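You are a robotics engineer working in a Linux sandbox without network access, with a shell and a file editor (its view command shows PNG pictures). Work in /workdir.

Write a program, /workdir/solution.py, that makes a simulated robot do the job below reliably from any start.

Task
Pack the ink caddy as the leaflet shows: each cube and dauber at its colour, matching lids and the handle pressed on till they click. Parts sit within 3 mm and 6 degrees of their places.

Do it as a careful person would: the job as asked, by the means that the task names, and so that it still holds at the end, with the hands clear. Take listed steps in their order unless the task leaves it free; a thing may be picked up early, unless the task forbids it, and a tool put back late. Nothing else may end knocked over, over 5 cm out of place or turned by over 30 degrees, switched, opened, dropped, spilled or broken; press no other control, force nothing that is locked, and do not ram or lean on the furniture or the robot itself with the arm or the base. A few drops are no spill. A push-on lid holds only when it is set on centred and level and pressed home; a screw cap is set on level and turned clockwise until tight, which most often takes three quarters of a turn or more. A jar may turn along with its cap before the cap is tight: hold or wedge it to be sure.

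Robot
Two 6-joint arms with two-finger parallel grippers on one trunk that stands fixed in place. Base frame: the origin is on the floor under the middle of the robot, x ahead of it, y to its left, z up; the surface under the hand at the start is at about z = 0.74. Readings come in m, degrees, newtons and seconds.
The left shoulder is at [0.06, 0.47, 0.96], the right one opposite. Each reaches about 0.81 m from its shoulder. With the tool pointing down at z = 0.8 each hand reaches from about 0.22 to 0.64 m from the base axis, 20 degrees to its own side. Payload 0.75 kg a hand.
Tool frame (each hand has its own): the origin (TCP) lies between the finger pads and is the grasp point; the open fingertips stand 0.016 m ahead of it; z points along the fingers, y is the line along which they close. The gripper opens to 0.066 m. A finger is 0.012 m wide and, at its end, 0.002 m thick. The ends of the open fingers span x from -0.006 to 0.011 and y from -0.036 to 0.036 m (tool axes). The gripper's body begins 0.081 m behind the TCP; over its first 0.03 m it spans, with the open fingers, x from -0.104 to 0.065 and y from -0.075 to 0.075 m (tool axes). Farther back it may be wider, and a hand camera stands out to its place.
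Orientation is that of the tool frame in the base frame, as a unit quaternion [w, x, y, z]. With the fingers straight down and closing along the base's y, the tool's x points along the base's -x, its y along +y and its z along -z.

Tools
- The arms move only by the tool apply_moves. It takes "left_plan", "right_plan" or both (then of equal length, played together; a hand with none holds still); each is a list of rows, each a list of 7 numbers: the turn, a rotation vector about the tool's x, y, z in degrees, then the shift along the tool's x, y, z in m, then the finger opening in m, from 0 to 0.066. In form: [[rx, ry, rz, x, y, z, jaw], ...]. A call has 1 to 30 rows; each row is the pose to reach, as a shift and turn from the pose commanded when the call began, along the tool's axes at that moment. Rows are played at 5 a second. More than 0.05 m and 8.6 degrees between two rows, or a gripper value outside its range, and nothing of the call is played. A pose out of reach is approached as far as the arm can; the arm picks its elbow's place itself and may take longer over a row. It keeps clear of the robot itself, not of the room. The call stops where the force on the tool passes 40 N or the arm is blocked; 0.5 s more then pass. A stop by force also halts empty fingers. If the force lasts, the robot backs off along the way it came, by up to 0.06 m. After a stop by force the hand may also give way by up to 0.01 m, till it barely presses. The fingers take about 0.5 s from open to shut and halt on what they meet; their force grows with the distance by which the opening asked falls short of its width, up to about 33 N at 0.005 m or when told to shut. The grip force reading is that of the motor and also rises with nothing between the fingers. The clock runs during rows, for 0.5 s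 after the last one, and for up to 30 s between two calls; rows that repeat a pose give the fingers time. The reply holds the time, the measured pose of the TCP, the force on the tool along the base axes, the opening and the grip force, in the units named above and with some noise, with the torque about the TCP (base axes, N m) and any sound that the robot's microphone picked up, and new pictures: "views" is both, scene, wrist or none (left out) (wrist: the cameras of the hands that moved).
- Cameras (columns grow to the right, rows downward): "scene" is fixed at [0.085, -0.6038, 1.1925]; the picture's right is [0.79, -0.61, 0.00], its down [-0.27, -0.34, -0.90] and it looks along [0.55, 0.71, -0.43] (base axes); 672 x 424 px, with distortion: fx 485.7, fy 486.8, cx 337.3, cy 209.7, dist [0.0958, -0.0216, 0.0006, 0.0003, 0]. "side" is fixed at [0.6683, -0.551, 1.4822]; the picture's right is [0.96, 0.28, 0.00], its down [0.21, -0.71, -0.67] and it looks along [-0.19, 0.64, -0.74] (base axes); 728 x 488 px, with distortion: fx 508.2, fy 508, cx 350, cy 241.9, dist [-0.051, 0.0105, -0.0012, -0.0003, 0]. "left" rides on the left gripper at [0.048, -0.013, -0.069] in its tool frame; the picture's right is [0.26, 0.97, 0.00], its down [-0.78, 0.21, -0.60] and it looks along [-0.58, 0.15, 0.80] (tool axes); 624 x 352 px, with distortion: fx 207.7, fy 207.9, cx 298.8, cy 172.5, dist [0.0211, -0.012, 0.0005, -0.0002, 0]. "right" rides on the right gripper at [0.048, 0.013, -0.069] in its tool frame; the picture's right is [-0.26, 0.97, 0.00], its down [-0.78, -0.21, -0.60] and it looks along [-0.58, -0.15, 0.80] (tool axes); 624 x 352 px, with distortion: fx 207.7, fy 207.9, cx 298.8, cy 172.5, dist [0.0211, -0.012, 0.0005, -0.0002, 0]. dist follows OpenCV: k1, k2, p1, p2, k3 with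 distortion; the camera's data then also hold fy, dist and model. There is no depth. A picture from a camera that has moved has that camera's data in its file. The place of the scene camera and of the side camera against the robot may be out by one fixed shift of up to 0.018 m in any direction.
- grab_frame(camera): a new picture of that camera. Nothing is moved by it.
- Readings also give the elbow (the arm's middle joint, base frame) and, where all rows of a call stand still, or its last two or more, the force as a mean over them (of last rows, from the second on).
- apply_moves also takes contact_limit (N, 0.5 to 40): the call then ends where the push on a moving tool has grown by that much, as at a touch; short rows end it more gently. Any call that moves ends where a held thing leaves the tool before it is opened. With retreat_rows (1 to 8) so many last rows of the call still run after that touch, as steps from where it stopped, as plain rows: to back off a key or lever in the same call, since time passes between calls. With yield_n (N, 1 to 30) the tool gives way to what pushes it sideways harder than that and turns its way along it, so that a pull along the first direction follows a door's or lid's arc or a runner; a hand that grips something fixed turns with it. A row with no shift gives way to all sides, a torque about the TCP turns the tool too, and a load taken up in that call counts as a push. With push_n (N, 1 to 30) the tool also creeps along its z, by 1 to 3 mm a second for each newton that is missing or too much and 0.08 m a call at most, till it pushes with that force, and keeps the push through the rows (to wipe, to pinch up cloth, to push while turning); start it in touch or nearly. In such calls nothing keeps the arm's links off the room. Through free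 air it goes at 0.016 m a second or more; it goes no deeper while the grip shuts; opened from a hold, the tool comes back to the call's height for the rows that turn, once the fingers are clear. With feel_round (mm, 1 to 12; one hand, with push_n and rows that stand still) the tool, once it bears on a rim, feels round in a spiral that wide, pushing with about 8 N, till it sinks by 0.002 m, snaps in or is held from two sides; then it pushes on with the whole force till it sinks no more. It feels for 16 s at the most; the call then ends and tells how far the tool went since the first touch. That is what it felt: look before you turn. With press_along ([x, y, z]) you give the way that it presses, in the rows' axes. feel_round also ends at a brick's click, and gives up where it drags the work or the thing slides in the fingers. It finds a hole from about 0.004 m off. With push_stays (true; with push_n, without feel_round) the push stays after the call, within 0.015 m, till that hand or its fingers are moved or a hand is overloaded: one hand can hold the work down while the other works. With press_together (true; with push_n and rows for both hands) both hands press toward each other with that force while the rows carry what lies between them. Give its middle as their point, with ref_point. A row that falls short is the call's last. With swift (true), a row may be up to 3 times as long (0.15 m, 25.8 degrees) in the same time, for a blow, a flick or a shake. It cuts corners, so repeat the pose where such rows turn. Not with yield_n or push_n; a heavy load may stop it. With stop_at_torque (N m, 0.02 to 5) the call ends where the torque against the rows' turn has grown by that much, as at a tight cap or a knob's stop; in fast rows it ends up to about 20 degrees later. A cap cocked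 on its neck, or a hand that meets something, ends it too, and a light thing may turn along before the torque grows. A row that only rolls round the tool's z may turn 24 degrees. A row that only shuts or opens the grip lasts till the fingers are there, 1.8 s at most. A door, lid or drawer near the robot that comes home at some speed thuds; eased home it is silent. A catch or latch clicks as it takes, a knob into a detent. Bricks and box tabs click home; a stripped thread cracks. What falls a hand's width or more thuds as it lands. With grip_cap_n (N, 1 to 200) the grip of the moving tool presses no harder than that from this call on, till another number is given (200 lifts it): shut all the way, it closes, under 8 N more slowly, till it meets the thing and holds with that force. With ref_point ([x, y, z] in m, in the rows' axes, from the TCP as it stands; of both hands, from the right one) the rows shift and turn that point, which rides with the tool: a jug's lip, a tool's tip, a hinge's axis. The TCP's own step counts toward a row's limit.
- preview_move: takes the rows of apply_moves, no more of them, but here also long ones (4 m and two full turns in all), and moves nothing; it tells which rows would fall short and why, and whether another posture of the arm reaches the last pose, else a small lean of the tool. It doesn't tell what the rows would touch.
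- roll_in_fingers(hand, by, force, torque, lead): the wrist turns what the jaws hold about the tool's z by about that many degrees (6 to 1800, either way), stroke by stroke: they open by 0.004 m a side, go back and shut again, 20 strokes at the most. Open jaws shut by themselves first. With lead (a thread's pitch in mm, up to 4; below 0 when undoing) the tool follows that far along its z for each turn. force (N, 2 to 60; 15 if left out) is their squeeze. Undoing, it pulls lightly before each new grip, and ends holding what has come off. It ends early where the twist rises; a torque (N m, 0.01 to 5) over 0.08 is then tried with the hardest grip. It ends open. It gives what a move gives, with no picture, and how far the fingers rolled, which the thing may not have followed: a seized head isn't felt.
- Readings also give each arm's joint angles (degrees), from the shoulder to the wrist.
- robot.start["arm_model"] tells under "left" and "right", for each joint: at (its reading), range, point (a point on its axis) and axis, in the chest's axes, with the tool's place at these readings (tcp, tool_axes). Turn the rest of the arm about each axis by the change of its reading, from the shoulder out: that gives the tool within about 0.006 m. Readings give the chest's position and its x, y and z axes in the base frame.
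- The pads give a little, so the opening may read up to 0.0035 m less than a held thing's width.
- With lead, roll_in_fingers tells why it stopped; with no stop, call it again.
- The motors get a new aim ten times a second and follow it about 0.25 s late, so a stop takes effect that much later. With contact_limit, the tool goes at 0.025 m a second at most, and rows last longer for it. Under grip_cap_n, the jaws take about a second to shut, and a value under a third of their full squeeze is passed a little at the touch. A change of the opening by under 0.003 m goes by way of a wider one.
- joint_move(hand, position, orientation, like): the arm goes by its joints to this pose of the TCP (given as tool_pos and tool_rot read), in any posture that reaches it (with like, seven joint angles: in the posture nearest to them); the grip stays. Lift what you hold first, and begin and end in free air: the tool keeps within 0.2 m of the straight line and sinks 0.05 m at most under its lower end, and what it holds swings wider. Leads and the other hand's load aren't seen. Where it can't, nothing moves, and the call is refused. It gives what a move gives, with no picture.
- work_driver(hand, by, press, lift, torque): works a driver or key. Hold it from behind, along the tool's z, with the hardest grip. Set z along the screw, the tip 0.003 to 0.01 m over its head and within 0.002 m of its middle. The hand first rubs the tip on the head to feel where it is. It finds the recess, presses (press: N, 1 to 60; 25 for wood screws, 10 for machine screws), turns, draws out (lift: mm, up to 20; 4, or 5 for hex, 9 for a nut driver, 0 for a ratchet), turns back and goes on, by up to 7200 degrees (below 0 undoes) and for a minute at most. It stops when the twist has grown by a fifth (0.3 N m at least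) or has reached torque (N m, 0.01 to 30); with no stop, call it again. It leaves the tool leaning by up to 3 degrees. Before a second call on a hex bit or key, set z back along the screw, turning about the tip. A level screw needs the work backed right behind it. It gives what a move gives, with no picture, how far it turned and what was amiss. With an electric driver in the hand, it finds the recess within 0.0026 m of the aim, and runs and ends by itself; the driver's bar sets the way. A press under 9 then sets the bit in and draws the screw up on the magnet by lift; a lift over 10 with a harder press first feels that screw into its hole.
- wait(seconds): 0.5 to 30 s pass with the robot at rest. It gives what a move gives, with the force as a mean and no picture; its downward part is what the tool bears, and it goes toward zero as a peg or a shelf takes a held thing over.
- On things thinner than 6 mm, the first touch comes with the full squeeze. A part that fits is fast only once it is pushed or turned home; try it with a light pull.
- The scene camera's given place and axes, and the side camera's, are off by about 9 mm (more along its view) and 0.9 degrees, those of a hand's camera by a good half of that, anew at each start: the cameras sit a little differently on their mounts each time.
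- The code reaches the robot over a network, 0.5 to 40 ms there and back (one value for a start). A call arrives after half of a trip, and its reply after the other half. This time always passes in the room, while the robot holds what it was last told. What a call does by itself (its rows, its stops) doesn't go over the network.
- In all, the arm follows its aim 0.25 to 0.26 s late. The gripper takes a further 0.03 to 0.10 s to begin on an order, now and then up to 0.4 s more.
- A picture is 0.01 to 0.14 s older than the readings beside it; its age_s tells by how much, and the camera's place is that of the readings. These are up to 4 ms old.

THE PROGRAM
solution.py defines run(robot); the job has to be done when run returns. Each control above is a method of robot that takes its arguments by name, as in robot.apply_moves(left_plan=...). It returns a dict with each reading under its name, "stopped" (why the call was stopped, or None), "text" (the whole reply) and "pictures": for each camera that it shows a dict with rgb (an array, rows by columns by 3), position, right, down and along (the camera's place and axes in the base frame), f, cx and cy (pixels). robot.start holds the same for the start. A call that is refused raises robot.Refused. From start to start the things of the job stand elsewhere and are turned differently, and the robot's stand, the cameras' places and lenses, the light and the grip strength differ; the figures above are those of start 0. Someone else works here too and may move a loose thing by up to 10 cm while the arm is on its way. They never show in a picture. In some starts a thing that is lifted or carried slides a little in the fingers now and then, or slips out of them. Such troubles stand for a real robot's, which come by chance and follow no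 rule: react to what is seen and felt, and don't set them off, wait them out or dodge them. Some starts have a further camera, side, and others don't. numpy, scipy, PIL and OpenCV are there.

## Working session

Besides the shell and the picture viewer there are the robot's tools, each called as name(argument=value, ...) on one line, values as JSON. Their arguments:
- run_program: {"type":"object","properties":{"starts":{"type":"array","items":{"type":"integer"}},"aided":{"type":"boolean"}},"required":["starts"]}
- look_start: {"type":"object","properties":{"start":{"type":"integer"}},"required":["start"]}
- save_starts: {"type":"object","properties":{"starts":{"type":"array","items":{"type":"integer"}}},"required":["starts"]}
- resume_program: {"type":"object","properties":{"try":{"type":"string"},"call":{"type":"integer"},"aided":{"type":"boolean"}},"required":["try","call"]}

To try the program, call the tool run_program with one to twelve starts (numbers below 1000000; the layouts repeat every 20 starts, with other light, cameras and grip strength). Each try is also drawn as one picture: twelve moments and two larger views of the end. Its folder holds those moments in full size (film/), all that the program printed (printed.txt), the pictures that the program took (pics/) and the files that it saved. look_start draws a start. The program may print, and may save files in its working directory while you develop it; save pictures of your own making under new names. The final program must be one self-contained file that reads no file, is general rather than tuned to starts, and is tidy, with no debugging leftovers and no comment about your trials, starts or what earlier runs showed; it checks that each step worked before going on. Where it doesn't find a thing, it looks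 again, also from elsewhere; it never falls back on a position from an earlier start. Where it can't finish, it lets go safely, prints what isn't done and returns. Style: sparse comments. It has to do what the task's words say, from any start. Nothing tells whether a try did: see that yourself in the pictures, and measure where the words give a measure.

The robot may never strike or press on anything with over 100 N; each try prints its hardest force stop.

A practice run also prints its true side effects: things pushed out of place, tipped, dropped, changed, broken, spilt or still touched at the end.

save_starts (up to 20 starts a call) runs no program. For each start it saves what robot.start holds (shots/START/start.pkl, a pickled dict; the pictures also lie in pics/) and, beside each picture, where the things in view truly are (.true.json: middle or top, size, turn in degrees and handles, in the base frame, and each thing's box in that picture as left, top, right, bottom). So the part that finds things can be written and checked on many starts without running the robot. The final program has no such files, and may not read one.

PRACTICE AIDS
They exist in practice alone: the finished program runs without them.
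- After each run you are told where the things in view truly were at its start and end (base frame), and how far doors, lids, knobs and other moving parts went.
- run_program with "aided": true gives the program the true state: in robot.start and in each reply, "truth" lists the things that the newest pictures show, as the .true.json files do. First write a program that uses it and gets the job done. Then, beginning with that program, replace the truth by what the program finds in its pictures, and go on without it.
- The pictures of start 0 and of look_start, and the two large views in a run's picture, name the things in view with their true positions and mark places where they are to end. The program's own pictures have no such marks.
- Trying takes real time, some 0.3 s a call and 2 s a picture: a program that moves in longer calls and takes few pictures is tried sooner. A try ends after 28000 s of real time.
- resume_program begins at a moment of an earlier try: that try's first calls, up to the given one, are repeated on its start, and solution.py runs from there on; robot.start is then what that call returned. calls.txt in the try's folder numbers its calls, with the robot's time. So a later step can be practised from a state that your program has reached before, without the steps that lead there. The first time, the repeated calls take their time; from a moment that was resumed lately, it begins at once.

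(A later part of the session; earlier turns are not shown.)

```bash
cd /workdir && cat src/j_job.py
```

```text
# ---------------------------------------------------------------- the job

SURVEY = {"right": [(0.58, -0.15), (0.56, -0.36), (0.45, -0.36), (0.45, -0.15), (0.32, -0.13), (0.32, -0.36)],
          "left": [(0.32, 0.18), (0.48, 0.2), (0.65, 0.23), (0.67, 0.43), (0.49, 0.43), (0.34, 0.42)]}
NUDGES = np.array([(0, 0), (0, 0), (1.5, 0), (-1.5, 0), (0, 1.5), (0, -1.5)]) * MM
MOST_MOVES = 12


def centred(hold):
    """The pads centre a part and turn it square to them."""
    z = unit(hold[:3, 2] * [1, 0, 1])
    return frame(np.c_[np.cross(Y, z), Y, z], hold[:3, 3] * [1, 0, 1])


class Job:
    def __init__(self, robot):
        self.calibration, self.scene = Calibration(), Scene()
        self.planner = Planner(self.scene, self.calibration)
        self.arms = {hand: Arm(robot, hand, self.calibration) for hand in SIDE}
        self.marks, self.arm, self.caddy_known, self.troubled = itertools.count(), self.arms["left"], False, False

    # getting about

    def travel(self, arm, T):
        """Goes to a pose, as low as it can while keeping well clear of everything."""
        outline, obstacles, start = arm.outline(), self.scene.obstacles(), arm.target
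        for height in TABLE + np.arange(0.075, 0.25, 0.015):
            ends = [moved(A, max(0, height - apply(A, outline)[:, 2].min()) * Z) for A in (start, T)]
            path = arc(arm.hand, *arm.joints_for(np.array(ends)))
            points = apply(np.array([self.calibration.tool(arm.hand, q) for q in path]), outline)
            if points[..., 2].min() > TABLE + 0.065 and gaps(obstacles, points).min() > 0.014:
                break
        arm.play(arm.line(start, ends[0]) + path + arm.line(ends[1], T))

    def park(self, arm):
        if apart(arm.pose, parking(arm.hand))[0] > 0.05:
            self.travel(arm, parking(arm.hand))

    def use(self, hand):
        """Gives an arm to work with, once the other is out of its way."""
        for arm in self.arms.values():
            if arm.hand != hand:
                self.park(arm)
        self.arm = self.arms[hand]
        return self.arm

    def behold(self, spot, distance, swerve=0, hands=tuple(SIDE)):
        hand, tool = self.planner.vantage(np.array([*spot[:2], TABLE + 0.01]), distance, swerve, hands)
        arm = self.use(hand)
        arm.jaw = OPEN
        self.travel(arm, tool)
        return arm.look()

    # looking

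    def learn_mount(self, arm):
        best = Fit(None)
        for heading in (0, 30, -30, 60):
            arm.play(arc(arm.hand, arm.aim, arm.joints_for(parking(arm.hand) @ frame(rz(rad(heading))))))
            best = max(best, fit_fingers(arm.picture(), arm.hand), key=lambda fit: fit.share)
            if best.share > 0.8:
                break
        if best.share < 0.4:
            raise Setback(f"the {arm.hand} camera doesn't show the fingers")
        self.calibration.add_fingers(arm.hand, best)

    def sight_caddy(self, hand, mark, guess, stations):
        """Looks at the caddy from these distances and sides, and notes what is seen for the calibration."""
        views = []
        for distance, swerve in stations:
            view, fit = self.behold(guess[:3, 3], distance, swerve * SIDE[hand], [hand]), Fit(None)
            if self.scene.caddy is not None:
                fit = fit_pose([view], caddy_edges, guess, spread(3, 10), (10, 8, 6, 4, 3, 2, 2), self.scene.screens(None, guess))
            if fit.share < 0.7:
                fit = max(fit, seek_caddy(view, guess), key=lambda fit: fit.count)
            if fit.share > 0.55 and fit.count > 80:
                self.calibration.add_sighting(mark, view, fit)
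                self.calibration.whites.setdefault(hand, caddy_white(view, fit.pose))
                self.scene.put_caddy(fit.pose)
                guess, views = self.scene.caddy, views + [view]
                if len(views) == 2:
                    return views
        raise CaddyLost("the caddy is not to be seen")

    def locate_caddy(self, guess):
        """Finds the caddy with both hands, calibrates them on it and reads its colours."""
        mark, views = next(self.marks), []
        for hand in sorted(SIDE, key=lambda hand: self.arms[hand] is not self.arm):
            views += self.sight_caddy(hand, mark, guess, [(0.18, 30), (0.12, -20), (0.22, 0), (0.15, 10), (0.26, -30)])
            guess = self.scene.caddy
        self.recalibrate(views)
        self.scene.put_caddy(self.calibration.pose_of(mark))
        self.scene.assign(read_slots(views, self.scene.caddy))
        self.caddy_known = True
        return mark, views

    def recalibrate(self, views):
        self.calibration.solve()
        for view in views:
            self.calibration.place(view)

    def survey(self):
        scene = self.scene
        for arm in self.arms.values():
            self.learn_mount(arm)
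        mark, views = self.locate_caddy(flat(0.5, 0.02))
        for hand in sorted(SIDE, key=lambda hand: self.arms[hand] is not self.arm):
            views += [self.behold(spot, 0.18, 15 * SIDE[hand], [hand]) for spot in SURVEY[hand]]
        for hand, mat in scene.mats.items():
            mat.pose = seek_mat(views, hand)
            for view in views:
                fit = fit_pose([view], mat.edges, mat.pose, spread(1, 6), (10, 8, 6, 4, 3, 2, 2))
                if fit.share > 0.6 and fit.count > 40:
                    self.calibration.add_sighting(hand, view, fit)
        self.recalibrate(views)
        scene.put_caddy(self.calibration.pose_of(mark))
        scene.leaflet = seek_leaflet(views)
        for hand, mat in scene.mats.items():
            if hand in self.calibration.places:
                mat.pose = self.calibration.pose_of(hand)
        scene.handle.pose, scene.handle.lost = scene.mats["right"].pose @ frame(rz(np.pi / 2), (67.8 * MM, 0, MAT)), False
        for part in scene.parts[:-1]:
            pose, score = scene.find(part, views)
            if score > FOUND:
                part.pose, part.lost = pose, False

    def search(self, part):
        """Looks for a part, first where it was last, then all over the table; what looks like it is checked from another side."""
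        scene, spots, best = self.scene, [*SURVEY["left"], (0.52, 0.03), (0.33, 0), *SURVEY["right"]], (None, FOUND)
        if part.pose is not None:
            spots = [part.middle] + sorted(spots, key=lambda spot: norm(part.middle[:2] - spot))
        for spot in spots:
            view = self.behold(spot, 0.16, 20 * np.sign(spot[1]))
            pose, score = scene.find(part, [view]) if part.pose is None else scene.trace(part, part.pose, [view], np.inf)
            if score > FOUND:
                second = self.behold(pose[:3, 3], 0.12, -20 * np.sign(spot[1]), [view.hand])
                best = better(best, scene.trace(part, pose, [view, second], 0.05))
            if best[1] > SURE:
                break
        if best[0] is None:
            raise Setback("it is not to be seen")
        part.pose, part.lost = best[0], False

    def inspect(self):
        """Looks the packed parts over; those that no view shows in place have to be sought."""
        scene = self.scene
        covered = [cube for cube, lid in zip(scene.cubes, scene.lids) if lid.packed]
        unseen = [part for part in scene.parts if part.packed and part not in covered]
        for hand, swerve in itertools.product(sorted(SIDE, key=lambda hand: self.arms[hand] is not self.arm), (25, -25)):
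            if unseen:
                view = self.behold(scene.caddy[:3, 3], 0.17, swerve * SIDE[hand], [hand])
                caddy = scene.follow_caddy(view)
                unseen = [part for part in unseen if not scene.seated(part, view, caddy)]
        for part in unseen:
            part.packed, part.lost = False, True

    # handling

    def pick(self, arm, part, move):
        scene, grasp = self.scene, part.grasps[move.pitch]
        part.pose, arm.jaw = move.source, move.opening
        tool = part.pose @ grasp
        self.travel(arm, moved(tool, 0.065 * unit(upward(tool) - tool[:3, 2])))
        scene.update(arm.look(), part)
        tool, (distance, angle) = part.pose @ grasp, apart(part.pose, move.source)
        blocked = gaps(scene.things(part), apply(tool[None], gripper(arm.jaw))).min() < 0
        if part.lost or distance > 0.012 or angle > 12 or blocked:
            raise Setback("things are not as they were last seen")
        arm.slide(moved(tool, 0.02 * upward(tool)))
        pose, score = scene.refit(part, part.pose, [arm.look()])
        if score < 0.7 * FOUND or norm(apply(pose, part.height / 2 * Z) - part.middle) > 0.008:
            raise Setback("it has moved")
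        part.pose, tool = pose, pose @ grasp
        arm.slide(moved(tool, 0.016 * upward(tool)))
        arm.work([(tool, 0 * Z)], 5 * MM)
        if apart(arm.pose, moved(tool, -MM * Z))[0] > 4.5 * MM:
            raise Setback("the fingers don't get round it")
        hold = centred(inv(arm.pose) @ part.pose)
        arm.grip(0)
        if not arm.holds(part):
            arm.grip(move.opening)
            part.lost = True
            raise Setback("the fingers don't hold it squarely")
        arm.load, arm.hold, arm.pitch, part.lost = part, hold, move.pitch, True
        arm.slide(moved(arm.pose, 0.025 * upward(tool)), 0.008)

    def check_hold(self, arm, view, tool):
        """Measures how the part sits in the fingers, which this view has at the given pose."""
        if arm.opening < arm.load.width - 5 * MM:
            raise Setback("it has slipped")
        fit = arm.load.fit_held(view, tool, arm.hold)
        if fit.share > 0.5:
            arm.hold = fit.pose

    def release(self, arm, opening):
        part = arm.load
        arm.relax()
        part.pose, part.lost, arm.load = arm.pose @ arm.hold, False, None
        arm.grip(opening)
        arm.slide(moved(arm.pose, 0.045 * Z), 0.015)

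    def put_down(self, arm, target):
        self.travel(arm, moved(target, 0.015 * Z) @ inv(arm.hold))
        self.check_hold(arm, arm.look(), arm.pose)
        arm.slide(moved(target, 0.008 * Z) @ inv(arm.hold))
        arm.work([(moved(target, -MM * Z) @ inv(arm.hold), -2 * Z)])
        part = arm.load
        self.release(arm, part.width + 13 * MM)
        part.pose = target

    def hover(self, arm, place, observer):
        """Brings the load over its place, and measures both. Gives the caddy's pose."""
        scene, part, caddy = self.scene, arm.load, self.scene.caddy
        planned = caddy @ place @ part.grasps[arm.pitch]
        for move in (self.travel, Arm.slide, Arm.slide, Arm.slide):
            tool = moved(caddy @ place, (part.depth + 0.016) * Z) @ inv(arm.hold) @ shift(part.aside)
            distance, angle = apart(arm.pose, tool)
            if move is Arm.slide and distance < 6 * MM and angle < 4:
                break
            if apart(tool, planned)[1] > 25:
                raise Setback("it has turned in the fingers")
            move(arm, tool)
            view, load = arm.look(), part.solids(arm.pose @ arm.hold)
            if observer:
                other = observer.look()
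                seen = scene.follow_caddy(other, load)
            caddy = scene.follow_caddy(view, load)
            self.check_hold(arm, *((other, seen @ inv(caddy) @ arm.pose) if observer else (view, arm.pose)))
        return caddy

    def insert(self, arm, place, observer):
        """Sets the load into its place, trying a little to each side where it doesn't go in."""
        part = arm.load
        for nudge in NUDGES:
            caddy = self.hover(arm, place, observer)
            goal, arm.clicks = caddy @ place @ shift(*nudge), 0
            corner = np.sign(apply(inv(goal), shoulder(arm.hand))) * [1, 1, 0]
            above, entry, *home = [(goal @ pose @ inv(arm.hold), goal[:3, :3] @ force) for pose, force in part.way_in(corner)]

            def offset():
                return apply(inv(goal), (arm.pose @ arm.hold)[:3, 3])
            arm.settle(above[0])
            arm.work([entry])
            if offset()[2] < max(part.depth - 2 * MM, 9 * MM):
                arm.work(home)
                if arm.clicks > 0 if part.clicks else offset()[2] < 2.5 * MM:
                    return self.scene.put_caddy(moved(caddy, goal[:3, :3] @ offset()))
            arm.relax()
            arm.slide(moved(arm.pose, (part.depth + 0.01) * Z), 0.008)
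        raise Setback("it doesn't go in")

    def press(self, part):
        """Presses a part that sits in its place home with the shut fingertips."""
        top = part.place @ shift(z=part.height)
        hand, heading, lean = self.planner.hooking(apply(self.scene.caddy, top[:3, 3]), 0 * Z)
        arm = self.use(hand)
        arm.jaw = 0

        def touching(caddy, height):
            return pointing(apply(caddy @ top, height * Z), heading, lean) @ shift(*-TIP)
        self.travel(arm, touching(self.scene.caddy, 0.025))
        caddy = self.scene.follow_caddy(arm.look())
        arm.settle(touching(caddy, 5 * MM))
        arm.work([(touching(caddy, -MM), -3 * Z), (touching(caddy, -MM), -20 * Z)])
        arm.relax()
        arm.slide(moved(arm.pose, 0.04 * Z), 0.01)

    def transfer(self, part, move):
        scene, arm, observer = self.scene, self.use(move.hand), None
        place = inv(scene.caddy) @ move.target
        self.pick(arm, part, move)
        if not move.packs:
            return self.put_down(arm, move.target)
        if part is scene.handle:
            observer = next(other for other in self.arms.values() if other is not arm)
            observer.jaw = OPEN
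            self.travel(observer, self.planner.lookout(observer.hand, move.target @ inv(arm.hold)))
        self.insert(arm, place, observer)
        self.release(arm, part.width + 9 * MM)
        part.lost, view = True, (observer or arm).look()
        if not scene.seated(part, view, scene.follow_caddy(view)) or part.clicks and arm.clicks < 1:
            raise Setback("it isn't firmly in its place")
        scene.note_packed(part)

    def confirm(self, part):
        """Whether a part that lies about in its place is properly there; one that clicks is pressed home first."""
        scene = self.scene
        if part.clicks:
            self.press(part)
        for swerve in (20, -20):
            view = self.behold(part.middle, 0.1 + part.height, swerve)
            if scene.seated(part, view, scene.follow_caddy(view)):
                scene.note_packed(part)
                break
        return part.packed

    def draw_caddy(self):
        """Hooks the shut fingers into one of the caddy's holes and pulls it closer."""
        scene = self.scene
        hook, pull, poses = self.planner.haul()
        lane = [CADDY_BOXES[0].placed(pose) for pose in poses[2:]]
        for part in scene.parts:
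            if not (part.lost or part.packed) and min(box.distance(apply(part.pose, part.hull)).min() for box in lane) < 0.012:
                move = self.planner.plan(part, lane)
                if move:
                    return self.transfer(part, move)
        hand, heading, lean = self.planner.hooking(apply(scene.caddy, hook), pull)
        arm = self.use(hand)
        arm.jaw = 0

        def hooked(caddy, height):
            return pointing(apply(caddy, hook + height * Z), heading, lean) @ shift(*-TIP)
        self.travel(arm, hooked(scene.caddy, 0.025))
        caddy = scene.follow_caddy(arm.look())
        arm.settle(hooked(caddy, 3 * MM))
        self.caddy_known, start = False, hooked(caddy, -6 * MM)
        arm.work([(start, -6 * Z)])
        drawing = 6 * unit(pull) - 7 * Z
        arm.work([(start, drawing), (moved(start, pull), drawing)], 6 * MM)
        arm.relax()
        scene.put_caddy(moved(poses[-1], (arm.pose - moved(start, pull))[:3, 3]))
        arm.slide(moved(arm.pose, 0.04 * Z), 0.01)

    def advance(self, part):
        """Does the next thing that is needed to get a part packed."""
        scene = self.scene
        if norm(scene.caddy[:2, 3] - (BERTH, 0)) > 0.045 and not all(dauber.packed for dauber in scene.daubers):
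            return self.draw_caddy()
        if part.lost:
            self.search(part)
        goal = scene.caddy @ part.place
        distance, angle = apart(goal, part.like(part.pose, goal))
        if distance < 7 * MM and angle < 8 and self.confirm(part):
            return None
        move = self.planner.plan(part)
        if move:
            return self.transfer(part, move)
        loose = [other for other in scene.parts[:-1] if not (other.lost or other.packed or other is part)]
        for other in sorted(loose, key=lambda other: norm(other.middle - part.middle))[:2]:
            move = norm(other.middle - part.middle) < 0.09 and self.planner.plan(other, part.solids(part.pose))
            if move:
                return self.transfer(other, move)
        part.lost = True
        raise Setback("no way to take it")

    def withdraw(self):
        """Backs off after a setback, and puts down what is still held."""
        arm = self.arm
        arm.relax()
        if arm.load and arm.opening < 0.5 * arm.load.width:
            arm.load.pose, arm.load = arm.pose @ arm.hold, None
        arm.slide(moved(arm.pose, 0.035 * upward(arm.pose)), 0.01)
        if arm.load:
            self.put_down(arm, self.planner.rest_for(arm.load, arm.hand, arm.pitch))
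        self.troubled = False

    def attempt(self, action, *arguments):
        """Whether the action came through; what an earlier setback has left undone is put right first."""
        try:
            if self.troubled:
                self.withdraw()
            if self.scene.caddy is not None and not self.caddy_known:
                self.locate_caddy(self.scene.caddy)
            action(*arguments)
            return True
        except Setback as setback:
            print(", ".join([*map(str, arguments), str(setback)]))
            self.troubled, self.caddy_known = True, self.caddy_known and not isinstance(setback, CaddyLost)
            return False

    def pack(self):
        if not any(self.attempt(self.survey) for _ in range(3)):
            return
        due = []
        for step in self.scene.steps:
            due.append(step)
            for _ in range(2):
                while waiting := next(filter(None, ([part for part in parts if not part.packed] for parts in due)), None):
                    part = min(waiting, key=lambda part: part.moves // 4)
                    if part.moves == MOST_MOVES:
                        return
                    part.moves += 1
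                    self.attempt(self.advance, part)
                if self.attempt(self.inspect) and all(part.packed for parts in due for part in parts):
                    break

    def finish(self):
        """Empties the hands and takes them out of the way."""
        self.caddy_known = True
        any(self.attempt(lambda: self.park(self.arm) or self.use(self.arm.hand)) for _ in range(3))


def run(robot):
    job = Job(robot)
    job.pack()
    job.finish()
    left = [str(part) for part in job.scene.parts if not part.packed]
    print("Not packed: " + ", ".join(left) if left else "The caddy is packed.")
```

```bash
cd /workdir && cat rec.py ev.py dv.py ed.py && cat y5.py y7.py y8.py | head -120 && ls runs | tail -30 && ls bench v | head -60
```

```text
# ---------------------------------------------------------------- development only
import pickle, time, os, traceback, sys
np.set_printoptions(precision=1, suppress=True, linewidth=200)
LOG, EVENTS, CFG = open("log.txt", "w"), open("events.pkl", "wb"), {}
if os.path.exists("/workdir/cfg.py"):
    exec(open("/workdir/cfg.py").read(), CFG)


class Recorder:
    def __init__(self, robot):
        self.robot, self.start, self.Refused, self.calls, self.t, self.truth = robot, robot.start, robot.Refused, 0, 0, {}
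        self.note(robot.start)

    def note(self, reply):
        self.t = reply.get("t", self.t)
        self.truth = {t["name"].replace("ink ", ""): t for t in reply.get("truth") or []} or self.truth
        if reply.get("heard") or reply.get("stopped"):
            log("   HEARD", reply.get("heard"), "STOP", reply.get("stopped"))

    def __getattr__(self, name):
        if name.startswith("__"):

        def call(**options):
            self.calls += 1
            if self.calls > CFG.get("most", 800):
                raise RuntimeError("dev cut-off")
            try:
                reply = getattr(self.robot, name)(**options)
            except self.Refused as refusal:
                log("REFUSED", name, str(refusal)[:200])
                raise
            self.note(reply)
            return reply
        return call


def log(*a):
    print(f"{REC.calls:4d} {REC.t:6.1f} {time.process_time():5.0f}", *a, file=LOG, flush=True)


def show(T):
    return "None" if T is None else f"{T[:3, 3] * 1e3}{deg(turn_of(T[:3, :3]))}"


def snapshot():
    s = JOB.scene
    return dict(cal={k: v for k, v in JOB.calibration.__dict__.items()}, caddy=s.caddy, leaflet=s.leaflet, mats={h: m.pose for h, m in s.mats.items()},
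                parts=[{k: getattr(p, k) for k in ("pose", "place", "lost", "packed", "moves")} for p in s.parts],
                arms={h: {k: (str(v) if k == "load" and v else v) for k, v in a.__dict__.items() if k not in ("robot", "calibration", "reply")} for h, a in JOB.arms.items()},
                known=JOB.caddy_known, arm=JOB.arm and JOB.arm.hand)


def event(kind, **data):
    state = snapshot()
    if kind != "advance":
        state["cal"] = {k: v for k, v in state["cal"].items() if k != "sightings"}
    pickle.dump(dict(kind=kind, call=REC.calls, state=state, truth=REC.truth, **data), EVENTS)
    EVENTS.flush()


def spy(cls, name, before=None, after=None):
    inner = getattr(cls, name)

    def outer(*a, **k):
        kept = before(*a, **k) if before else None
        result = inner(*a, **k)
        if after:
            after(kept, result, *a, **k)
        return result
    setattr(cls, name, outer)


def off_truth(part, pose):
    t = REC.truth.get(str(part))
    if t is None or pose is None:
        return ""
    return f"err {(apply(pose, part.height / 2 * Z) - t['centre']) * 1e3} tilt {tilt_of(pose):.0f}/{t['tilt']}"


def after_look(_, view, arm):
    view.call = REC.calls
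    event("look", hand=arm.hand, q=view.q, opening=view.opening, by=sys._getframe(2).f_code.co_name)


def after_fit(_, fit, views, model, pose, *a, **k):
    by = sys._getframe(2).f_code.co_name
    if by in ("sight_caddy",) or by == "follow_caddy" and (fit.share < 0.75 or fit.count < 35 or apart(pose, fit.pose)[0] > 0.003):
        log("    fit", by, f"{fit.share:.2f} {fit.count:.0f}", show(inv(pose) @ fit.pose))


def after_part_fit(_, fit, part, views, pose, *a):
    if sys._getframe(2).f_code.co_name == "seated" and (sys._getframe(4).f_code.co_name != "inspect" or fit.share < .4 or apart(pose, fit.pose)[0] > .002):
        log("    seatfit", part, f"{fit.share:.2f}", show(inv(pose) @ fit.pose))


def after_held(_, fit, part, view, tool, hold):
    log("    held", f"{fit.share:.2f}", show(inv(shift(*TIP)) @ fit.pose @ inv(hold) @ shift(*TIP)))


def after_refit(_, result, scene, part, guess, views):
    if sys._getframe(2).f_code.co_name == "pick":
        log("    close", f"{result[1]:.2f}", show(inv(guess) @ result[0]), off_truth(part, result[0]))


def after_update(old, _, scene, view, focus):
    log("    update", "LOST" if focus.lost else "", show(inv(old[str(focus)]) @ focus.pose), off_truth(focus, focus.pose),
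        [f"{p} moved {norm(apply(old[str(p)], p.height / 2 * Z) - p.middle) * 1e3:.0f}" for p in scene.parts
         if p.pose is not None and norm(apply(old[str(p)], p.height / 2 * Z) - p.middle) > 0.006])


def after_work(_, __, arm, stages, *a):
    if sys._getframe(2).f_code.co_name == "insert":
        goal = sys._getframe(2).f_locals["goal"]
        log("    work", show(inv(goal) @ arm.pose @ arm.hold), arm.reply[arm.hand + "_contact_force"])
    else:
        log("    work miss", (arm.pose - stages[-1][0])[:3, 3] * 1e3, arm.reply[arm.hand + "_contact_force"])


def before_transfer(job, part, move):
    lean = lambda T: deg(np.arctan2(-T[2, 0], -T[2, 2]))
    g = part.grasps[move.pitch]
    log("  move", part, move.hand, "pitch", PITCHES[move.pitch], f"open {move.opening * 1e3:.0f} from", part.middle * 1e3, f"tilt {tilt_of(part.pose):.0f} lean {lean(move.source @ g):.0f}",
        "PACK" if move.packs else f"to {move.target[:3, 3] * 1e3} tilt {tilt_of(move.target):.0f}", f"lean {lean(move.target @ g):.0f}")


def before_advance(job, part):
    log("advance", part, part.moves, "caddy", job.scene.caddy[:2, 3] * 1e3)
    event("advance", part=str(part))


def after_survey(_, __, job):
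    for p in job.scene.parts:
        log("  ", p, "LOST" if p.lost else f"{p.middle * 1e3} {tilt_of(p.pose):.0f}")


def after_solve(_, __, cal):
    res = np.array([twist_of(inv(cal.tool(h, q) @ cal.mounts[h] @ seen) @ cal.pose_of(m)) * [57, 57, 57, 1e3, 1e3, 1e3] for h, q, seen, w, m in cal.sightings])
    log("  solve", len(res), "rms", np.sqrt((res ** 2).mean(0)), "max", abs(res).max(0))


spy(Arm, "look", after=after_look)
spy(Arm, "work", after=after_work)
spy(Arm, "settle", after=lambda _, __, arm, T: log("    settled", (arm.pose - T)[:3, 3] * 1e3))
spy(Arm, "grip", after=lambda _, __, arm, opening: opening or log("    gripped", arm.opening))
spy(Scene, "refit", after=after_refit)
spy(Scene, "update", lambda scene, view, focus: {str(p): p.pose for p in scene.parts}, after_update)
spy(Job, "transfer", before_transfer)
spy(Job, "advance", before_advance)
spy(Job, "survey", after=after_survey)
spy(Job, "search", after=lambda _, __, job, part: log("  found", part, part.middle * 1e3, off_truth(part, part.pose)))
spy(Scene, "note_packed", after=lambda _, __, scene, part: log("    packed", part, off_truth(part, part.pose)))
spy(Scene, "seated")
spy(Part, "fit", after=after_part_fit)
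spy(Part, "fit_held", after=after_held)
spy(Job, "press", lambda job, part: log("  press", part))
spy(Job, "inspect", lambda job: log("inspect"), lambda _, __, job: log("  doubts", [str(p) for p in job.scene.parts if p.lost]))
plain_print = print


def print(*a, **k):
    plain_print(*a, **k)
    if "file" not in k:
        log("  SETBACK", *a)


spy(Job, "locate_caddy", after=lambda _, __, job, guess: log("  caddy", show(job.scene.caddy), REC.truth.get("weighted caddy")))
spy(Calibration, "solve", after=after_solve)
spy(Calibration, "add_fingers", lambda cal, hand, fit: log("  fingers", hand, round(fit.share, 2)))
plain_fit, plain_run, plain_init = fit_pose, run, Job.__init__


def fit_pose(*a, **k):
    fit = plain_fit(*a, **k)
    after_fit(None, fit, *a, **k)
    return fit


def job_init(job, robot):
    global JOB
    plain_init(job, robot)
    JOB = job
    if CFG.get("resume"):
        folder, call = CFG["resume"]
        with open(f"/workdir/runs/{folder}/events.pkl", "rb") as f:
            while True:
                e = pickle.load(f)
                if e["kind"] == "advance" and e["call"] == call:
                    break
        s, scene = e["state"], job.scene
        job.calibration.__dict__.update(s["cal"])
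        scene.caddy, scene.leaflet, job.caddy_known, job.arm = s["caddy"], s["leaflet"], s["known"], job.arms[s["arm"]]
        job.marks = itertools.count(100)
        for h in SIDE:
            scene.mats[h].pose = s["mats"][h]
            job.arms[h].jaw = s["arms"][h]["jaw"]
        for p, d in zip(scene.parts, s["parts"]):
            p.__dict__.update(d)
            p.moves = 0
        job.survey = lambda: None
        REC.calls = call + 2
    if "setup" in CFG:
        CFG["setup"](job, globals())


Job.__init__ = job_init


def run(robot):
    global REC
    REC = Recorder.__new__(Recorder)
    REC.__init__(robot)
    try:
        plain_run(REC)
    except Exception:
        log(traceback.format_exc())
        print(traceback.format_exc()[-900:])
    log("end")
# offline loader: Run("022_start20").view(call) -> View, .scene(call) -> Scene as it was
from dv import *
from PIL import Image
import os
class Run:
    def __init__(s,folder):
        s.folder=f'/workdir/runs/{folder}'; s.events=load(s.folder+'/events.pkl')
        s.looks={e['call']:e for e in s.events if e['kind']=='look'}
        grabs=[int(l.split()[0]) for l in open(s.folder+'/calls.txt') if 'grab_frame' in l]
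        pics=sorted((f for f in glob.glob(s.folder+'/pics/*.png') if not os.path.basename(f).startswith('000')),key=lambda f:int(os.path.basename(f).split('_')[0]))
        s.pics={c:f[:-4] for c,f in zip(grabs[::-1],pics[::-1])}
    def cal(s,e):
        c=Calibration(); c.__dict__.update(e['state']['cal']); return c
    def view(s,call,cal=None):
        e=s.looks[call]; base=s.pics[call]; assert base.endswith(e['hand'])
        j=json.load(open(base+'.json')); j['rgb']=np.array(Image.open(base+'.png').convert('RGB'))
        v=View(j,e['hand'],e['q'],e['opening']); c=cal or s.cal(e); c.place(v); hide_fingers(v,c.mounts[v.hand]); v.call=call; return v
    def scene(s,call):
        st=next(e for e in s.events if e['call']>=call)['state']; sc=Scene(); sc.caddy,sc.leaflet=st['caddy'],st['leaflet']
        for h in SIDE: sc.mats[h].pose=st['mats'][h]
        for p,d in zip(sc.parts,st['parts']): p.__dict__.update(d)
        return sc
    def truth(s,call): return s.looks[call]['truth']
def part_of(sc,name): return next(p for p in sc.parts if str(p)==name)
def tile(ims,cols):
    h=max(i.shape[0] for i in ims); w=max(i.shape[1] for i in ims); rows=-(-len(ims)//cols); out=np.zeros((rows*h,cols*w,3),np.uint8)
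    for k,i in enumerate(ims): out[k//cols*h:k//cols*h+i.shape[0],k%cols*w:k%cols*w+i.shape[1]]=i
    return out
def label(im,t): cv2.putText(im,str(t),(3,14),0,.5,(0,255,255),1,cv2.LINE_AA); return im
import glob,pickle,time,sys,json
exec(''.join(open(f).read() for f in sorted(glob.glob('/workdir/src/*.py'))))
from mont import mont
from lg import groups
np.set_printoptions(precision=2,suppress=True,linewidth=170)
def toolpose(r,h):
    w,x,y,z=r[h+'_tool_rot']; return frame(Rotation.from_quat([x,y,z,w]).as_matrix(),r[h+'_tool_pos'])
def mkview(h,pic,r):
    T=toolpose(r,h); v=View(pic,h,inverse(h,T),r[h+'_width']); v.tool=T; v.pose=T@nominal_mount(h); v.hand=h; return v
def darkmask(v):
    d=(v.rgb.max(2)<62).astype(np.uint8); d=cv2.morphologyEx(d,cv2.MORPH_OPEN,np.ones((5,5)))
    n,l=cv2.connectedComponents(d); m=np.isin(l,[k for k in np.unique(l[-3:]) if k]); v.free*=1-cv2.dilate(m.astype(np.uint8),np.ones((7,7)))
def draw(v,items,scale=2,crop=None,gamma=1):
    im=cv2.resize((255*(np.clip(v.rgb,0,255)/255)**gamma).astype(np.uint8)[:,:,::-1],None,fx=scale,fy=scale,interpolation=cv2.INTER_CUBIC)
    for model,T in items:
        e=model(apply(inv(T),v.pose[:3,3]))
        if not len(e): continue
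        seen,n,found,st=match_edges(v,inv(v.pose)@T,e,2); at=v.project(apply(T,e[:,:3]))
        for p,s,f,k in zip(at,seen,found,st):
            c=(255,0,255) if not s else (0,255,0) if k>0 and norm(f-p)<.8 else (0,0,255)
            if abs(p).max()<2000: cv2.circle(im,tuple((((p+.5)*scale-.5)*16).astype(int)),16,c,-1,cv2.LINE_AA,4)
    if crop is not None: im=im[max(0,int(crop[0]*scale)):int(crop[1]*scale),max(0,int(crop[2]*scale)):int(crop[3]*scale)]
    return im.copy()
def calibrate(fingers,groups_,verbose=True):
    C=Calibration()
    for g in fingers: C.add_fingers(g[0],fit_fingers(mkview(*g),g[0]))
    for grp in groups_:
      cad=None
      for g in grp:
        v=mkview(*g); C.place(v); hide_fingers(v,C.mounts[v.hand]); t=time.time()
        f=Fit(None) if cad is None else fit_pose([v],caddy_edges,cad,spread(3,10),(10,8,6,4,3,2,2))
        if f.share<.7:
            f=seek_caddy(v)
            if cad is not None and abs(wrap(yaw_of(f.pose)-yaw_of(cad)))>1.5: f=fit_pose([v],caddy_edges,f.pose@frame(rz(np.pi)),spread(4,15),(2,2))
        if f.share<.7 or f.count<50: print('skip',f.share); continue
        if cad is None: C.add_place(f.pose)
        else:
            if verbose: print(v.hand,'pred err',twist_of(inv(cad)@f.pose)*[57,57,57,1e3,1e3,1e3],round(f.share,2),round(f.count),end=' ')
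        cad=C.add_sighting(v,f)
        if verbose: print(cad[:2,3]*1e3,deg(C.offsets[v.hand]),round(time.time()-t,2))
    return C,cad
def loadview(f):
    d,Ts=pickle.load(open(f,'rb')); v=View.__new__(View); v.__dict__.update(d); return v,Ts
def load(f):
    out=[]
    with open(f,'rb') as h:
        while True:
            try: out.append(pickle.load(h))
            except EOFError: return out
def show(T): return f"{T[:3,3]*1e3} {deg(turn_of(T[:3,:3]))}"
def around(v,p,r=45):
    x,y=v.project(np.array([p]))[0]; return (y-r,y+r,x-r,x+r)
def sub(f,a,b):
    f='/workdir/'+f; s=open(f).read(); assert s.count(a)==1,(f,a,s.count(a)); open(f,'w').write(s.replace(a,b))
def between(f,a,b,new):
    f='/workdir/'+f; s=open(f).read(); assert s.count(a)==1,(f,a,s.count(a)); i=s.index(a); j=s.index(b,i+len(a)) if b else len(s); open(f,'w').write(s[:i]+new+s[j:])
from ev import *
# benchmark items for seated(): (folder, call, part name, label)
items=[]
for folder in sys.argv[1:]:
    r=Run(folder); log=open(r.folder+'/log.txt').read().split('\n')
    import re
    first={}; done={}
    for l in log:
        m=re.match(r'\s*(\d+).*? move (.*?) (left|right) pitch.*PACK',l)
        if m: first.setdefault(m.group(2),int(m.group(1)))
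        m=re.match(r'\s*(\d+).*? seatfit (\w+ \w+|handle) ',l)
        if m: done.setdefault(m.group(2),int(m.group(1)))
    for c,e in sorted(r.looks.items()):
        if e['by'] not in('transfer','behold') or c<62: continue
        sc=r.scene(c)
        v=r.view(c)
        if not v.shows(sc.caddy[:3,3]+.03*Z)[0] or norm((v.pose-sc.caddy)[:2,3])>.16: continue
        try: caddy=sc.follow_caddy(v)
        except Setback: print(folder,c,'caddy lost'); continue
        for k,p in enumerate(sc.parts):
            n=str(p); lab=1 if c>=done.get(n,1e9) else 0 if c<=first.get(n,1e9) else None
            if k<6 and c>first.get(str(sc.parts[k+6]),1e9): lab=None
            if folder.endswith('22') and n=='green dauber' and lab: lab=0
            if lab is not None: items.append((folder,c,n,lab,caddy,e['by']=='transfer' and c==done.get(n)))
pickle.dump(items,open('bench/seated.pkl','wb')); print(len(items))
from ev import *
items=pickle.load(open('bench/seated.pkl','rb')); out=[]; last=None; R={}
for folder,c,n,lab,caddy,fresh in items:
    if (folder,c)!=last:
        r=R.get(folder) or R.setdefault(folder,Run(folder)); v=r.view(c); sc=r.scene(c); last=(folder,c)
        labs={m:l for f,k,m,l,*_ in items if (f,k)==last}
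        for p in sc.parts:
            if labs.get(str(p))==1: p.pose,p.lost=caddy@p.place,False
        sc.caddy=caddy
    p=part_of(sc,n); goal=caddy@p.place; eye=v.pose[:3,3]
    screens=sc.screens(p,goal)
    fit=p.fit([v],goal,goal,spread(2.5,2),screens); d,a=apart(goal,p.like(fit.pose,goal))
    f=[]
    for shade,spots in p.skin.items():
        pts=apply(goal,spots[:,:3]); facing=np.maximum((unit(eye-pts)*(spots[:,3:]@goal[:3,:3].T)).sum(1)-.15,0)
        vis=v.shows(pts)
        for b in screens: vis&=~b.hides(pts,eye,-1*MM if b.distance(pts).min()<0 else MM)
        val=sample(v.shade(shade or p.shade),v.project(pts)); w=facing*vis
        f+=[w.sum()/(facing.sum()+1e-6),(w*val).sum()/(w.sum()+1e-6)]
    f+=[0,0]
    out.append((folder[-2:],c,n,lab,fresh,fit.share,fit.count,d*1e3,a,*f[:4]))
pickle.dump(out,open('bench/seatf.pkl','wb'))
import pickle,numpy as np
np.set_printoptions(precision=2,suppress=True,linewidth=170)
out=pickle.load(open('bench/seatf.pkl','rb'))
def sc(o): return o[5]*o[10]
for kind in('cube','lid','dauber','handle'):
    for vis in (.4,.7):
        P=sorted([o for o in out if o[2].endswith(kind) and o[3]==1 and o[9]>vis],key=sc); N=sorted([o for o in out if o[2].endswith(kind) and o[3]==0 and o[9]>vis],key=sc)[::-1]
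        print(kind,vis,len(P),np.percentile([sc(o) for o in P],(0,1,3,5,10,25)),'neg',np.array([sc(o) for o in N[:8]]))
    if kind in('lid','dauber'):
        for o in N[:5]+P[:5]: print('     ',o[:5],np.array(o[5:]))
019_start26
019_start27
019_start28
019_start29
020_start30
020_start31
020_start32
020_start33
020_start34
020_start35
020_start36
020_start37
020_start38
020_start39
021_start37
022_start20
022_start23
022_start35
023_start20
023_start23
023_start35
023_start36
024_start20
024_start21
024_start22
024_start23
024_start25
024_start27
024_start35
024_start38
bench:
022_start20.pkl
022_start23.pkl
022_start35.pkl
20.pkl
21.pkl
22.pkl
23.pkl
24.pkl
25.pkl
26.pkl
27.pkl
28.pkl
29.pkl
30.pkl
31.pkl
32.pkl
33.pkl
34.pkl
35.pkl
36.pkl
37.pkl
38.pkl
39.pkl
held.pkl
seated.pkl
seatf.pkl

v:
a.png
b.png
bench.pkl
f.png
mats.pkl
o1.txt
o2.txt
side0.png
side12.png
side18.png
side6.png
w2_20.pkl
w2_21.pkl
w2_22.pkl
w2_23.pkl
w2_24.pkl
w2_25.pkl
w2_26.pkl
w2_27.pkl
w2_28.pkl
w2_29.pkl
w2_30.pkl
w2_31.pkl
w2_32.pkl
w2_33.pkl
w2_34.pkl
w2_35.pkl
w2_36.pkl
w2_37.pkl
w2_38.pkl
w2_39.pkl
```

```bash
cd /workdir && ls runs/024_start21 && head -c 9000 runs/024_start21/log.txt && cat y4.py
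```

```text
calls.txt
events.pkl
film
film.png
log.txt
pics
printed.txt
solution.py
   4    4.6     1   fingers left 0.96
   6    9.4     1   fingers right 0.95
  10   19.3     2     fit sight_caddy 0.13 35 [ 2.3 -1.5  2.8][-1.6 -2.   0. ]
  12   22.7     3     fit sight_caddy 0.21 60 [  1.7  -2.1 -20. ][ 1.1  0.  -0.2]
  15   35.1     4     fit sight_caddy 0.15 48 [ 2.8  3.1 -2.8][ 1.3 -0.9 -1.2]
  17   39.7     5     fit sight_caddy 0.93 241 [-2.   4.2 -1.6][-0.4  0.1  0.6]
  17   39.7     7   solve 4 rms [0.3 0.3 0.1 0.3 0.3 0.6] max [0.6 0.5 0.1 0.6 0.5 1.1]
  17   39.7     7   caddy [548.3  32.  740. ][ 0.   0.  -5.4] {'name': 'weighted ink caddy', 'centre': [0.544, 0.035, 0.756], 'size': [0.2, 0.164, 0.032], 'yaw': 175.0, 'tilt': 0, 'foot_top_z': [0.74, 0.772]}
  42   83.8    15   solve 24 rms [0.4 0.4 0.2 1.9 1.8 0.9] max [0.9 1.  0.4 7.6 4.6 2.3]
  42   83.8    81    red cube [471.4 308.1 760.4] 0
  42   83.8    81    orange cube [535.8 412.5 761. ] 0
  42   83.8    81    yellow cube [507.6 171.7 758.7] 26
  42   83.8    81    green cube [536.3 235.8 759.8] 0
  42   83.8    81    blue cube [532.9 295.9 760.1] 0
  42   83.8    81    purple cube [426.2 416.1 757.1] 21
  42   83.8    81    red lid [ 560.2 -312.2  756.3] 0
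  42   83.8    81    orange lid [ 283.9 -251.3  746.6] 0
  42   83.8    81    yellow lid [ 574.3 -138.7  755.4] 0
  42   83.8    81    green lid [ 398. -108.  748.] 0
  42   83.8    81    blue lid [ 443.7 -256.5  752.9] 14
  42   83.8    81    purple lid [ 564.8 -240.6  756.3] 0
  42   83.8    81    red dauber [611.3 463.8 749.7] 90
  42   83.8    81    orange dauber [599.7 248.3 773. ] 0
  42   83.8    81    yellow dauber [599.7 329.3 772.8] 0
  42   83.8    81    green dauber [656.5 277.  762.9] 0
  42   83.8    81    blue dauber [696.2 366.7 765.5] 0
  42   83.8    81    purple dauber [735.1 307.8 765. ] 0
  42   83.8    81    handle [ 628.1 -243.8  794.5] 0
  42   83.8    81 advance red cube 1 caddy [547.7  31.7]
  45  121.4    81     settled [-0.2  0.5 -0.4]
  46  123.4    81     work miss [ 0.1  2.1 -0.1] [-0.6, 0.8, 8.2]
  48  133.4    82     work miss [9.8 3.7 2.7] [14.9, -5.2, 1.4]
  52  139.3    82     fit sight_caddy 0.20 57 [3.4 0.3 2. ][ 2.5 -1.  -1.5]
  54  143.8    83     fit sight_caddy 0.84 208 [ 0.   0.7 -2. ][ 0.4  0.2 -0.1]
  57  156.2    83     fit sight_caddy 0.96 298 [0.8 1.3 0.6][-0.3  0.1 -0.1]
  59  159.9    83     fit sight_caddy 0.96 249 [-0.1  0.5  0.6][-0.1  0.2  0. ]
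  59  159.9    89   solve 28 rms [0.4 0.4 0.2 1.7 1.7 1. ] max [0.9 1.  0.4 7.5 4.  2.5]
  59  159.9    89   caddy [340.8   8.  740. ][ 0.   0.  11.5] {'name': 'weighted ink caddy', 'centre': [0.338, 0.011, 0.756], 'size': [0.2, 0.164, 0.032], 'yaw': -169.0, 'tilt': 0, 'foot_top_z': [0.74, 0.772]}
  59  159.9    89 advance red cube 2 caddy [340.8   8. ]
  59  159.9    89   move red cube left pitch 15.0 open 46 from [471.4 308.1 760.4] tilt 0 lean 15 PACK lean 15
  62  175.9    90     update  [-0.4  1.4 -0.3][ 0.1 -0.1  0.6] err [ 3.  -2.5  1. ] tilt 0/0 []
  64  177.7    90     close 0.82 [-0.3  0.3  0.1][0.1 0.  0.1] err [ 2.8 -2.2  1.2] tilt 0/0
  66  180.7    90     work miss [-0.5  0.2 -0.8] [1.2, -1.1, 2.1]
  67  181.8    90     gripped 0.0321
  70  189.6    91     held 0.78 [-0.2  0.1  0.6][ 0.2  0.5 -0.3]
  71  191.2    91     settled [0.5 0.3 2.4]
  72  193.2    91     work [0.4 0.1 2.4][ 4.6 -4.7  0.2] [-2.2, 4.7, 5.8]
  73  196.4    91     work [-2.3 -0.6  0.1][-0.4  0.4  0.2] [-8.2, 10.8, 13.5]
  77  200.4    91     seatfit red cube 0.76 [-0.3  0.2  0.1][ 1.4 -0.5  0.1]
  77  200.4    91     packed red cube err [ 4.5 -3.6  0. ] tilt 0/0
  77  200.4    91 advance orange cube 1 caddy [340.3   9.9]
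  77  200.4    91   move orange cube left pitch 15.0 open 46 from [535.8 412.5 761. ] tilt 0 lean 15 PACK lean 15
  79  206.9    92     update  [-0.6  1.8  0.4][ 0.  -0.1 -0.1] err [ 3.5 -2.2  2.4] tilt 0/0 []
  81  209.1    92     close 0.82 [ 0.1  0.4 -0.3][ 0.1 -0.   0.2] err [ 3.4 -1.8  2.1] tilt 0/0
  83  212.0    92     work miss [ 0.3 -0.2 -0.6] [-3.8, 1.5, 2.0]
  84  213.6    92     gripped 0.0319
  88  223.6    92     held 0.81 [-0.1  0.2  0.4][-0.  -0.5 -0.3]
  92  228.1    92     settled [-1.  -0.2 -2.1]
  93  229.7    92     work [0.4 0.9 1.9][ 5.  -4.7 -0.1] [1.3, -3.5, 8.5]
  94  232.9    92     work [-1.9 -1.3  0. ][-0.3  0.1 -0.2] [-4.8, 9.0, 10.1]
  98  236.9    93     seatfit orange cube 0.75 [ 0.6 -1.3 -0.4][ 0.4  0.6 -0. ]
  98  236.9    93     packed orange cube err [ 3.1 -2.5  0. ] tilt 0/0
  98  236.9    93 advance yellow cube 1 caddy [338.9  11.5]
  98  236.9    93   move yellow cube left pitch 22.5 open 46 from [507.6 171.7 758.7] tilt 26 lean -3 PACK lean 23
 100  241.2    95     update  [-2.   0.4 -1.7][-1.   1.3 -0.3] err [ 3.7 -1.9  0.9] tilt 27/26 []
 102  244.5    95     close 0.78 [-0.7  0.5  0.2][ 0.1 -0.3  0.3] err [ 4.  -1.2  1.4] tilt 27/26
 104  247.2    95     work miss [ 0.4 -0.2  0.6] [-6.7, 6.2, 1.2]
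 105  248.4    95     gripped 0.0321
 108  255.8    95     held 0.82 [0.1 0.2 0.3][ 0.4 -0.1  0.1]
 112  260.2    95     settled [ 0.8 -0.5  1.8]
 113  262.2    95     work [0.8 0.4 2.6][ 4.9 -4.9  0.1] [2.2, -5.1, 3.3]
 114  265.4    95     work [-2.1 -1.8  0.2][-0.3  0.2 -0.1] [-4.2, 7.2, 14.3]
 118  269.2    96     seatfit yellow cube 0.79 [-0.1 -1.4  2.2][-2.7  0.8  1.2]
 118  269.2    96   SETBACK yellow cube, it isn't firmly in its place
 120  272.5    96 advance yellow cube 2 caddy [337.2  13.2]
 126  289.9    99   found yellow cube [291.9 -45.4 763.6] err [ 3.9 -1.4 -0.4] tilt 0/0
 128  293.3    99     seatfit yellow cube 0.93 [ 0.3  0.1 -0.7][0.4 1.1 0.2]
 128  293.3    99     packed yellow cube err [ 3.  -1.6  0. ] tilt 0/0
 128  293.3    99 advance green cube 1 caddy [336.9  14.7]
 128  293.3    99   move green cube left pitch 15.0 open 46 from [535.7 238.5 759.9] tilt 0 lean 15 PACK lean 15
 131  303.6   101     update  [-0.3 -0.7 -0.4][ 0.  -0.1 -0. ] err [ 3.4 -2.2  0.5] tilt 0/0 []
 133  307.3   101     close 0.76 [-0.   0.4  0.1][ 0.1 -0.1 -0. ] err [ 3.4 -1.8  0.7] tilt 0/0
 135  310.2   102     work miss [-0.7  0.8 -1.1] [1.0, -1.8, 2.7]
 136  311.4   102     gripped 0.0317
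 139  319.3   102     held 0.63 [-0.   0.1 -0. ][-0.2  0.1  0.1]
 142  322.8   102     settled [ 0.5 -0.1  1.1]
 143  324.8   102     work [-0.  -0.2  2.1][ 4.7 -4.7  0.1] [0.5, -0.2, 4.1]
 144  328.0   102     work [-2.1 -1.7  0.4][-0.3  0.2  0.3] [-7.5, 8.0, 14.5]
 148  332.1   102     seatfit green cube 0.80 [-0.6 -0.2  0.3][-0.  -0.1 -0.2]
 148  332.1   102     packed green cube err [ 4.4 -3.6  0. ] tilt 0/0
 148  332.1   102 advance blue cube 1 caddy [336.2  14.6]
 148  332.1   102   move blue cube left pitch 7.5 open 46 from [531.9 298.3 759.8] tilt 0 lean 8 PACK lean 7
 150  336.8   104     update  [ 0.  -0.5  0.7][ 0.  -0.  -0.3] err [ 2.8 -2.3  1.5] tilt 0/0 []
 152  340.2   105     close 0.87 [ 0.1  0.4 -0.3][ 0.  -0.1  0.2] err [ 3.  -1.9  1.2] tilt 0/0
 154  343.1   105     work miss [-0.6  0.6 -0.4] [0.9, -1.6, 2.0]
 155  344.2   105     gripped 0.0322
 158  351.4   105     held 0.73 [-0.2  0.2 -0.1][ 0.1 -0.2 -0.6]
 162  355.9   105     settled [-0.4  1.2 -1.2]
 163  357.4   105     work [-0.   0.1  2.6][ 4.6 -4.7  0.3] [1.2, -3.4, 3.8]
 164  360.7   105     work [-1.1 -1.  -0.5][-0.3 -0.1  0.5] [-4.2, 5.0, 11.8]
 168  364.5   105     fit follow_caddy 0.75 99 [ 0.3 -0.4 -0.8][-0.3  0.1  0.1]
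 168  364.5   105     seatfit blue cube 0.95 [-0.7 -0.1  0.4][-1.  -0.  -0.2]
 168  364.5   105     packed blue cube err [ 3.9 -3.6  0. ] tilt 0/0
 168  364.5   105 advance purple cube 1 caddy [335.9  15.4]
 168  364.5   105   move purple cube left pitch -7.5 open 46 from [426.2 416.1 757.1] tilt 21 lean 13 PACK lean -7
 170  370.4   106     update  [-0.9  1.8  0.4][3.  2.9 0.1] err [ 2.4 -2.7  1.3] tilt 18/21 []
 172  372.8   107     close 0.62 [ 0.5 -0.8  1.1][-3.6 -2.6 -0.1] err [ 2.1 -2.9  2.4] tilt 21/21
 174  375.9   107     work miss [-1.  -0.4 -1.3] [-3.9, 1.1, 2.5]
 175  377.1   107     gripped 0.0323
 178  385.4   107     held 0.69 [-0.1  0.1  0.6][ 0.6 -1.  -0. ]
 179  387.1   107     settled [ 0.3 -0.5  2.5]
 180  389.0   107     work [0.  1.1 3. ][ 4.9 -4.7  0. ] [0.6, -3.6, 11.1]
 181  392.3   107     work [ 0.1 -0.3  0.6][-0.3 -0.3 -0. ] [-4.1, 10.3, 15.2]
 185  396.3   107     seatfit purple cube 0.85 [-0.1 -0.8  0.4][ 0.7 -0.4  0.3]
 185  396.3   107     packed purple cube err [ 3.9 -2.2  0. ] tilt 0/0
 185  396.3   107 inspect
 187  400.1   108   doubts []
 187  400.1   108 advance red lid 1 caddy [334.9  14.8]
 187  400.1   108   move red lid right pitch 15.0 open 46 from [ 560.2 -312.2  756.3] tilt 0 lean 15 PACK lean 15
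 190  410.9   108     update  [-1.2  0.5  0.1][-0. -0.  0.] err [ 2.  -1.7  2.4] tilt 0/0 []
 192  412.8   109     close 0.88 [-0.4 -0.  -0.4][-0.   0.1 -0.1] err [ 1.5 -1.6  2. ] tilt 0/0
 194  415.7   109     work miss [-1.1  0.7 -1.4] [0.1, 0.6, 1.8]
 195  417.4   109     gripped 0.0323
 199  426.7   109     held 0.93 [-0.7 -0.1 -0.7][ 0.3 -0.   0. ]
 203  431.2   109     settled [ 0.9  1.2 -0.5]
 204  433.1   109     work [-0.8 from ev import *
# y4.py folder part calls... : crops around the part's true place, with the model at its believed pose
r=Run(sys.argv[1]); name=sys.argv[2]; ims=[]
for c in map(int,sys.argv[3:]):
    v=r.view(c); e=r.looks[c]; sc=r.scene(c+1); p=part_of(sc,name); a=e['state']['arms'][e['hand']]
    T=v.tool@a['hold'] if a['load']==name else p.pose
    t=e['truth'].get(name); at=np.array(t['centre']) if t else apply(T,p.height/2*Z)
    x,y=np.clip(v.project(np.array([at]))[0],(70,70),(554,282))
    ims.append(label(draw(v,[(p.edges,T)] if T is not None else [],3,(y-70,y+70,x-70,x+70),.7),f"{c} {e['by']} {t and t['tilt']}"))
cv2.imwrite('v/a.png',tile(ims,3))
```

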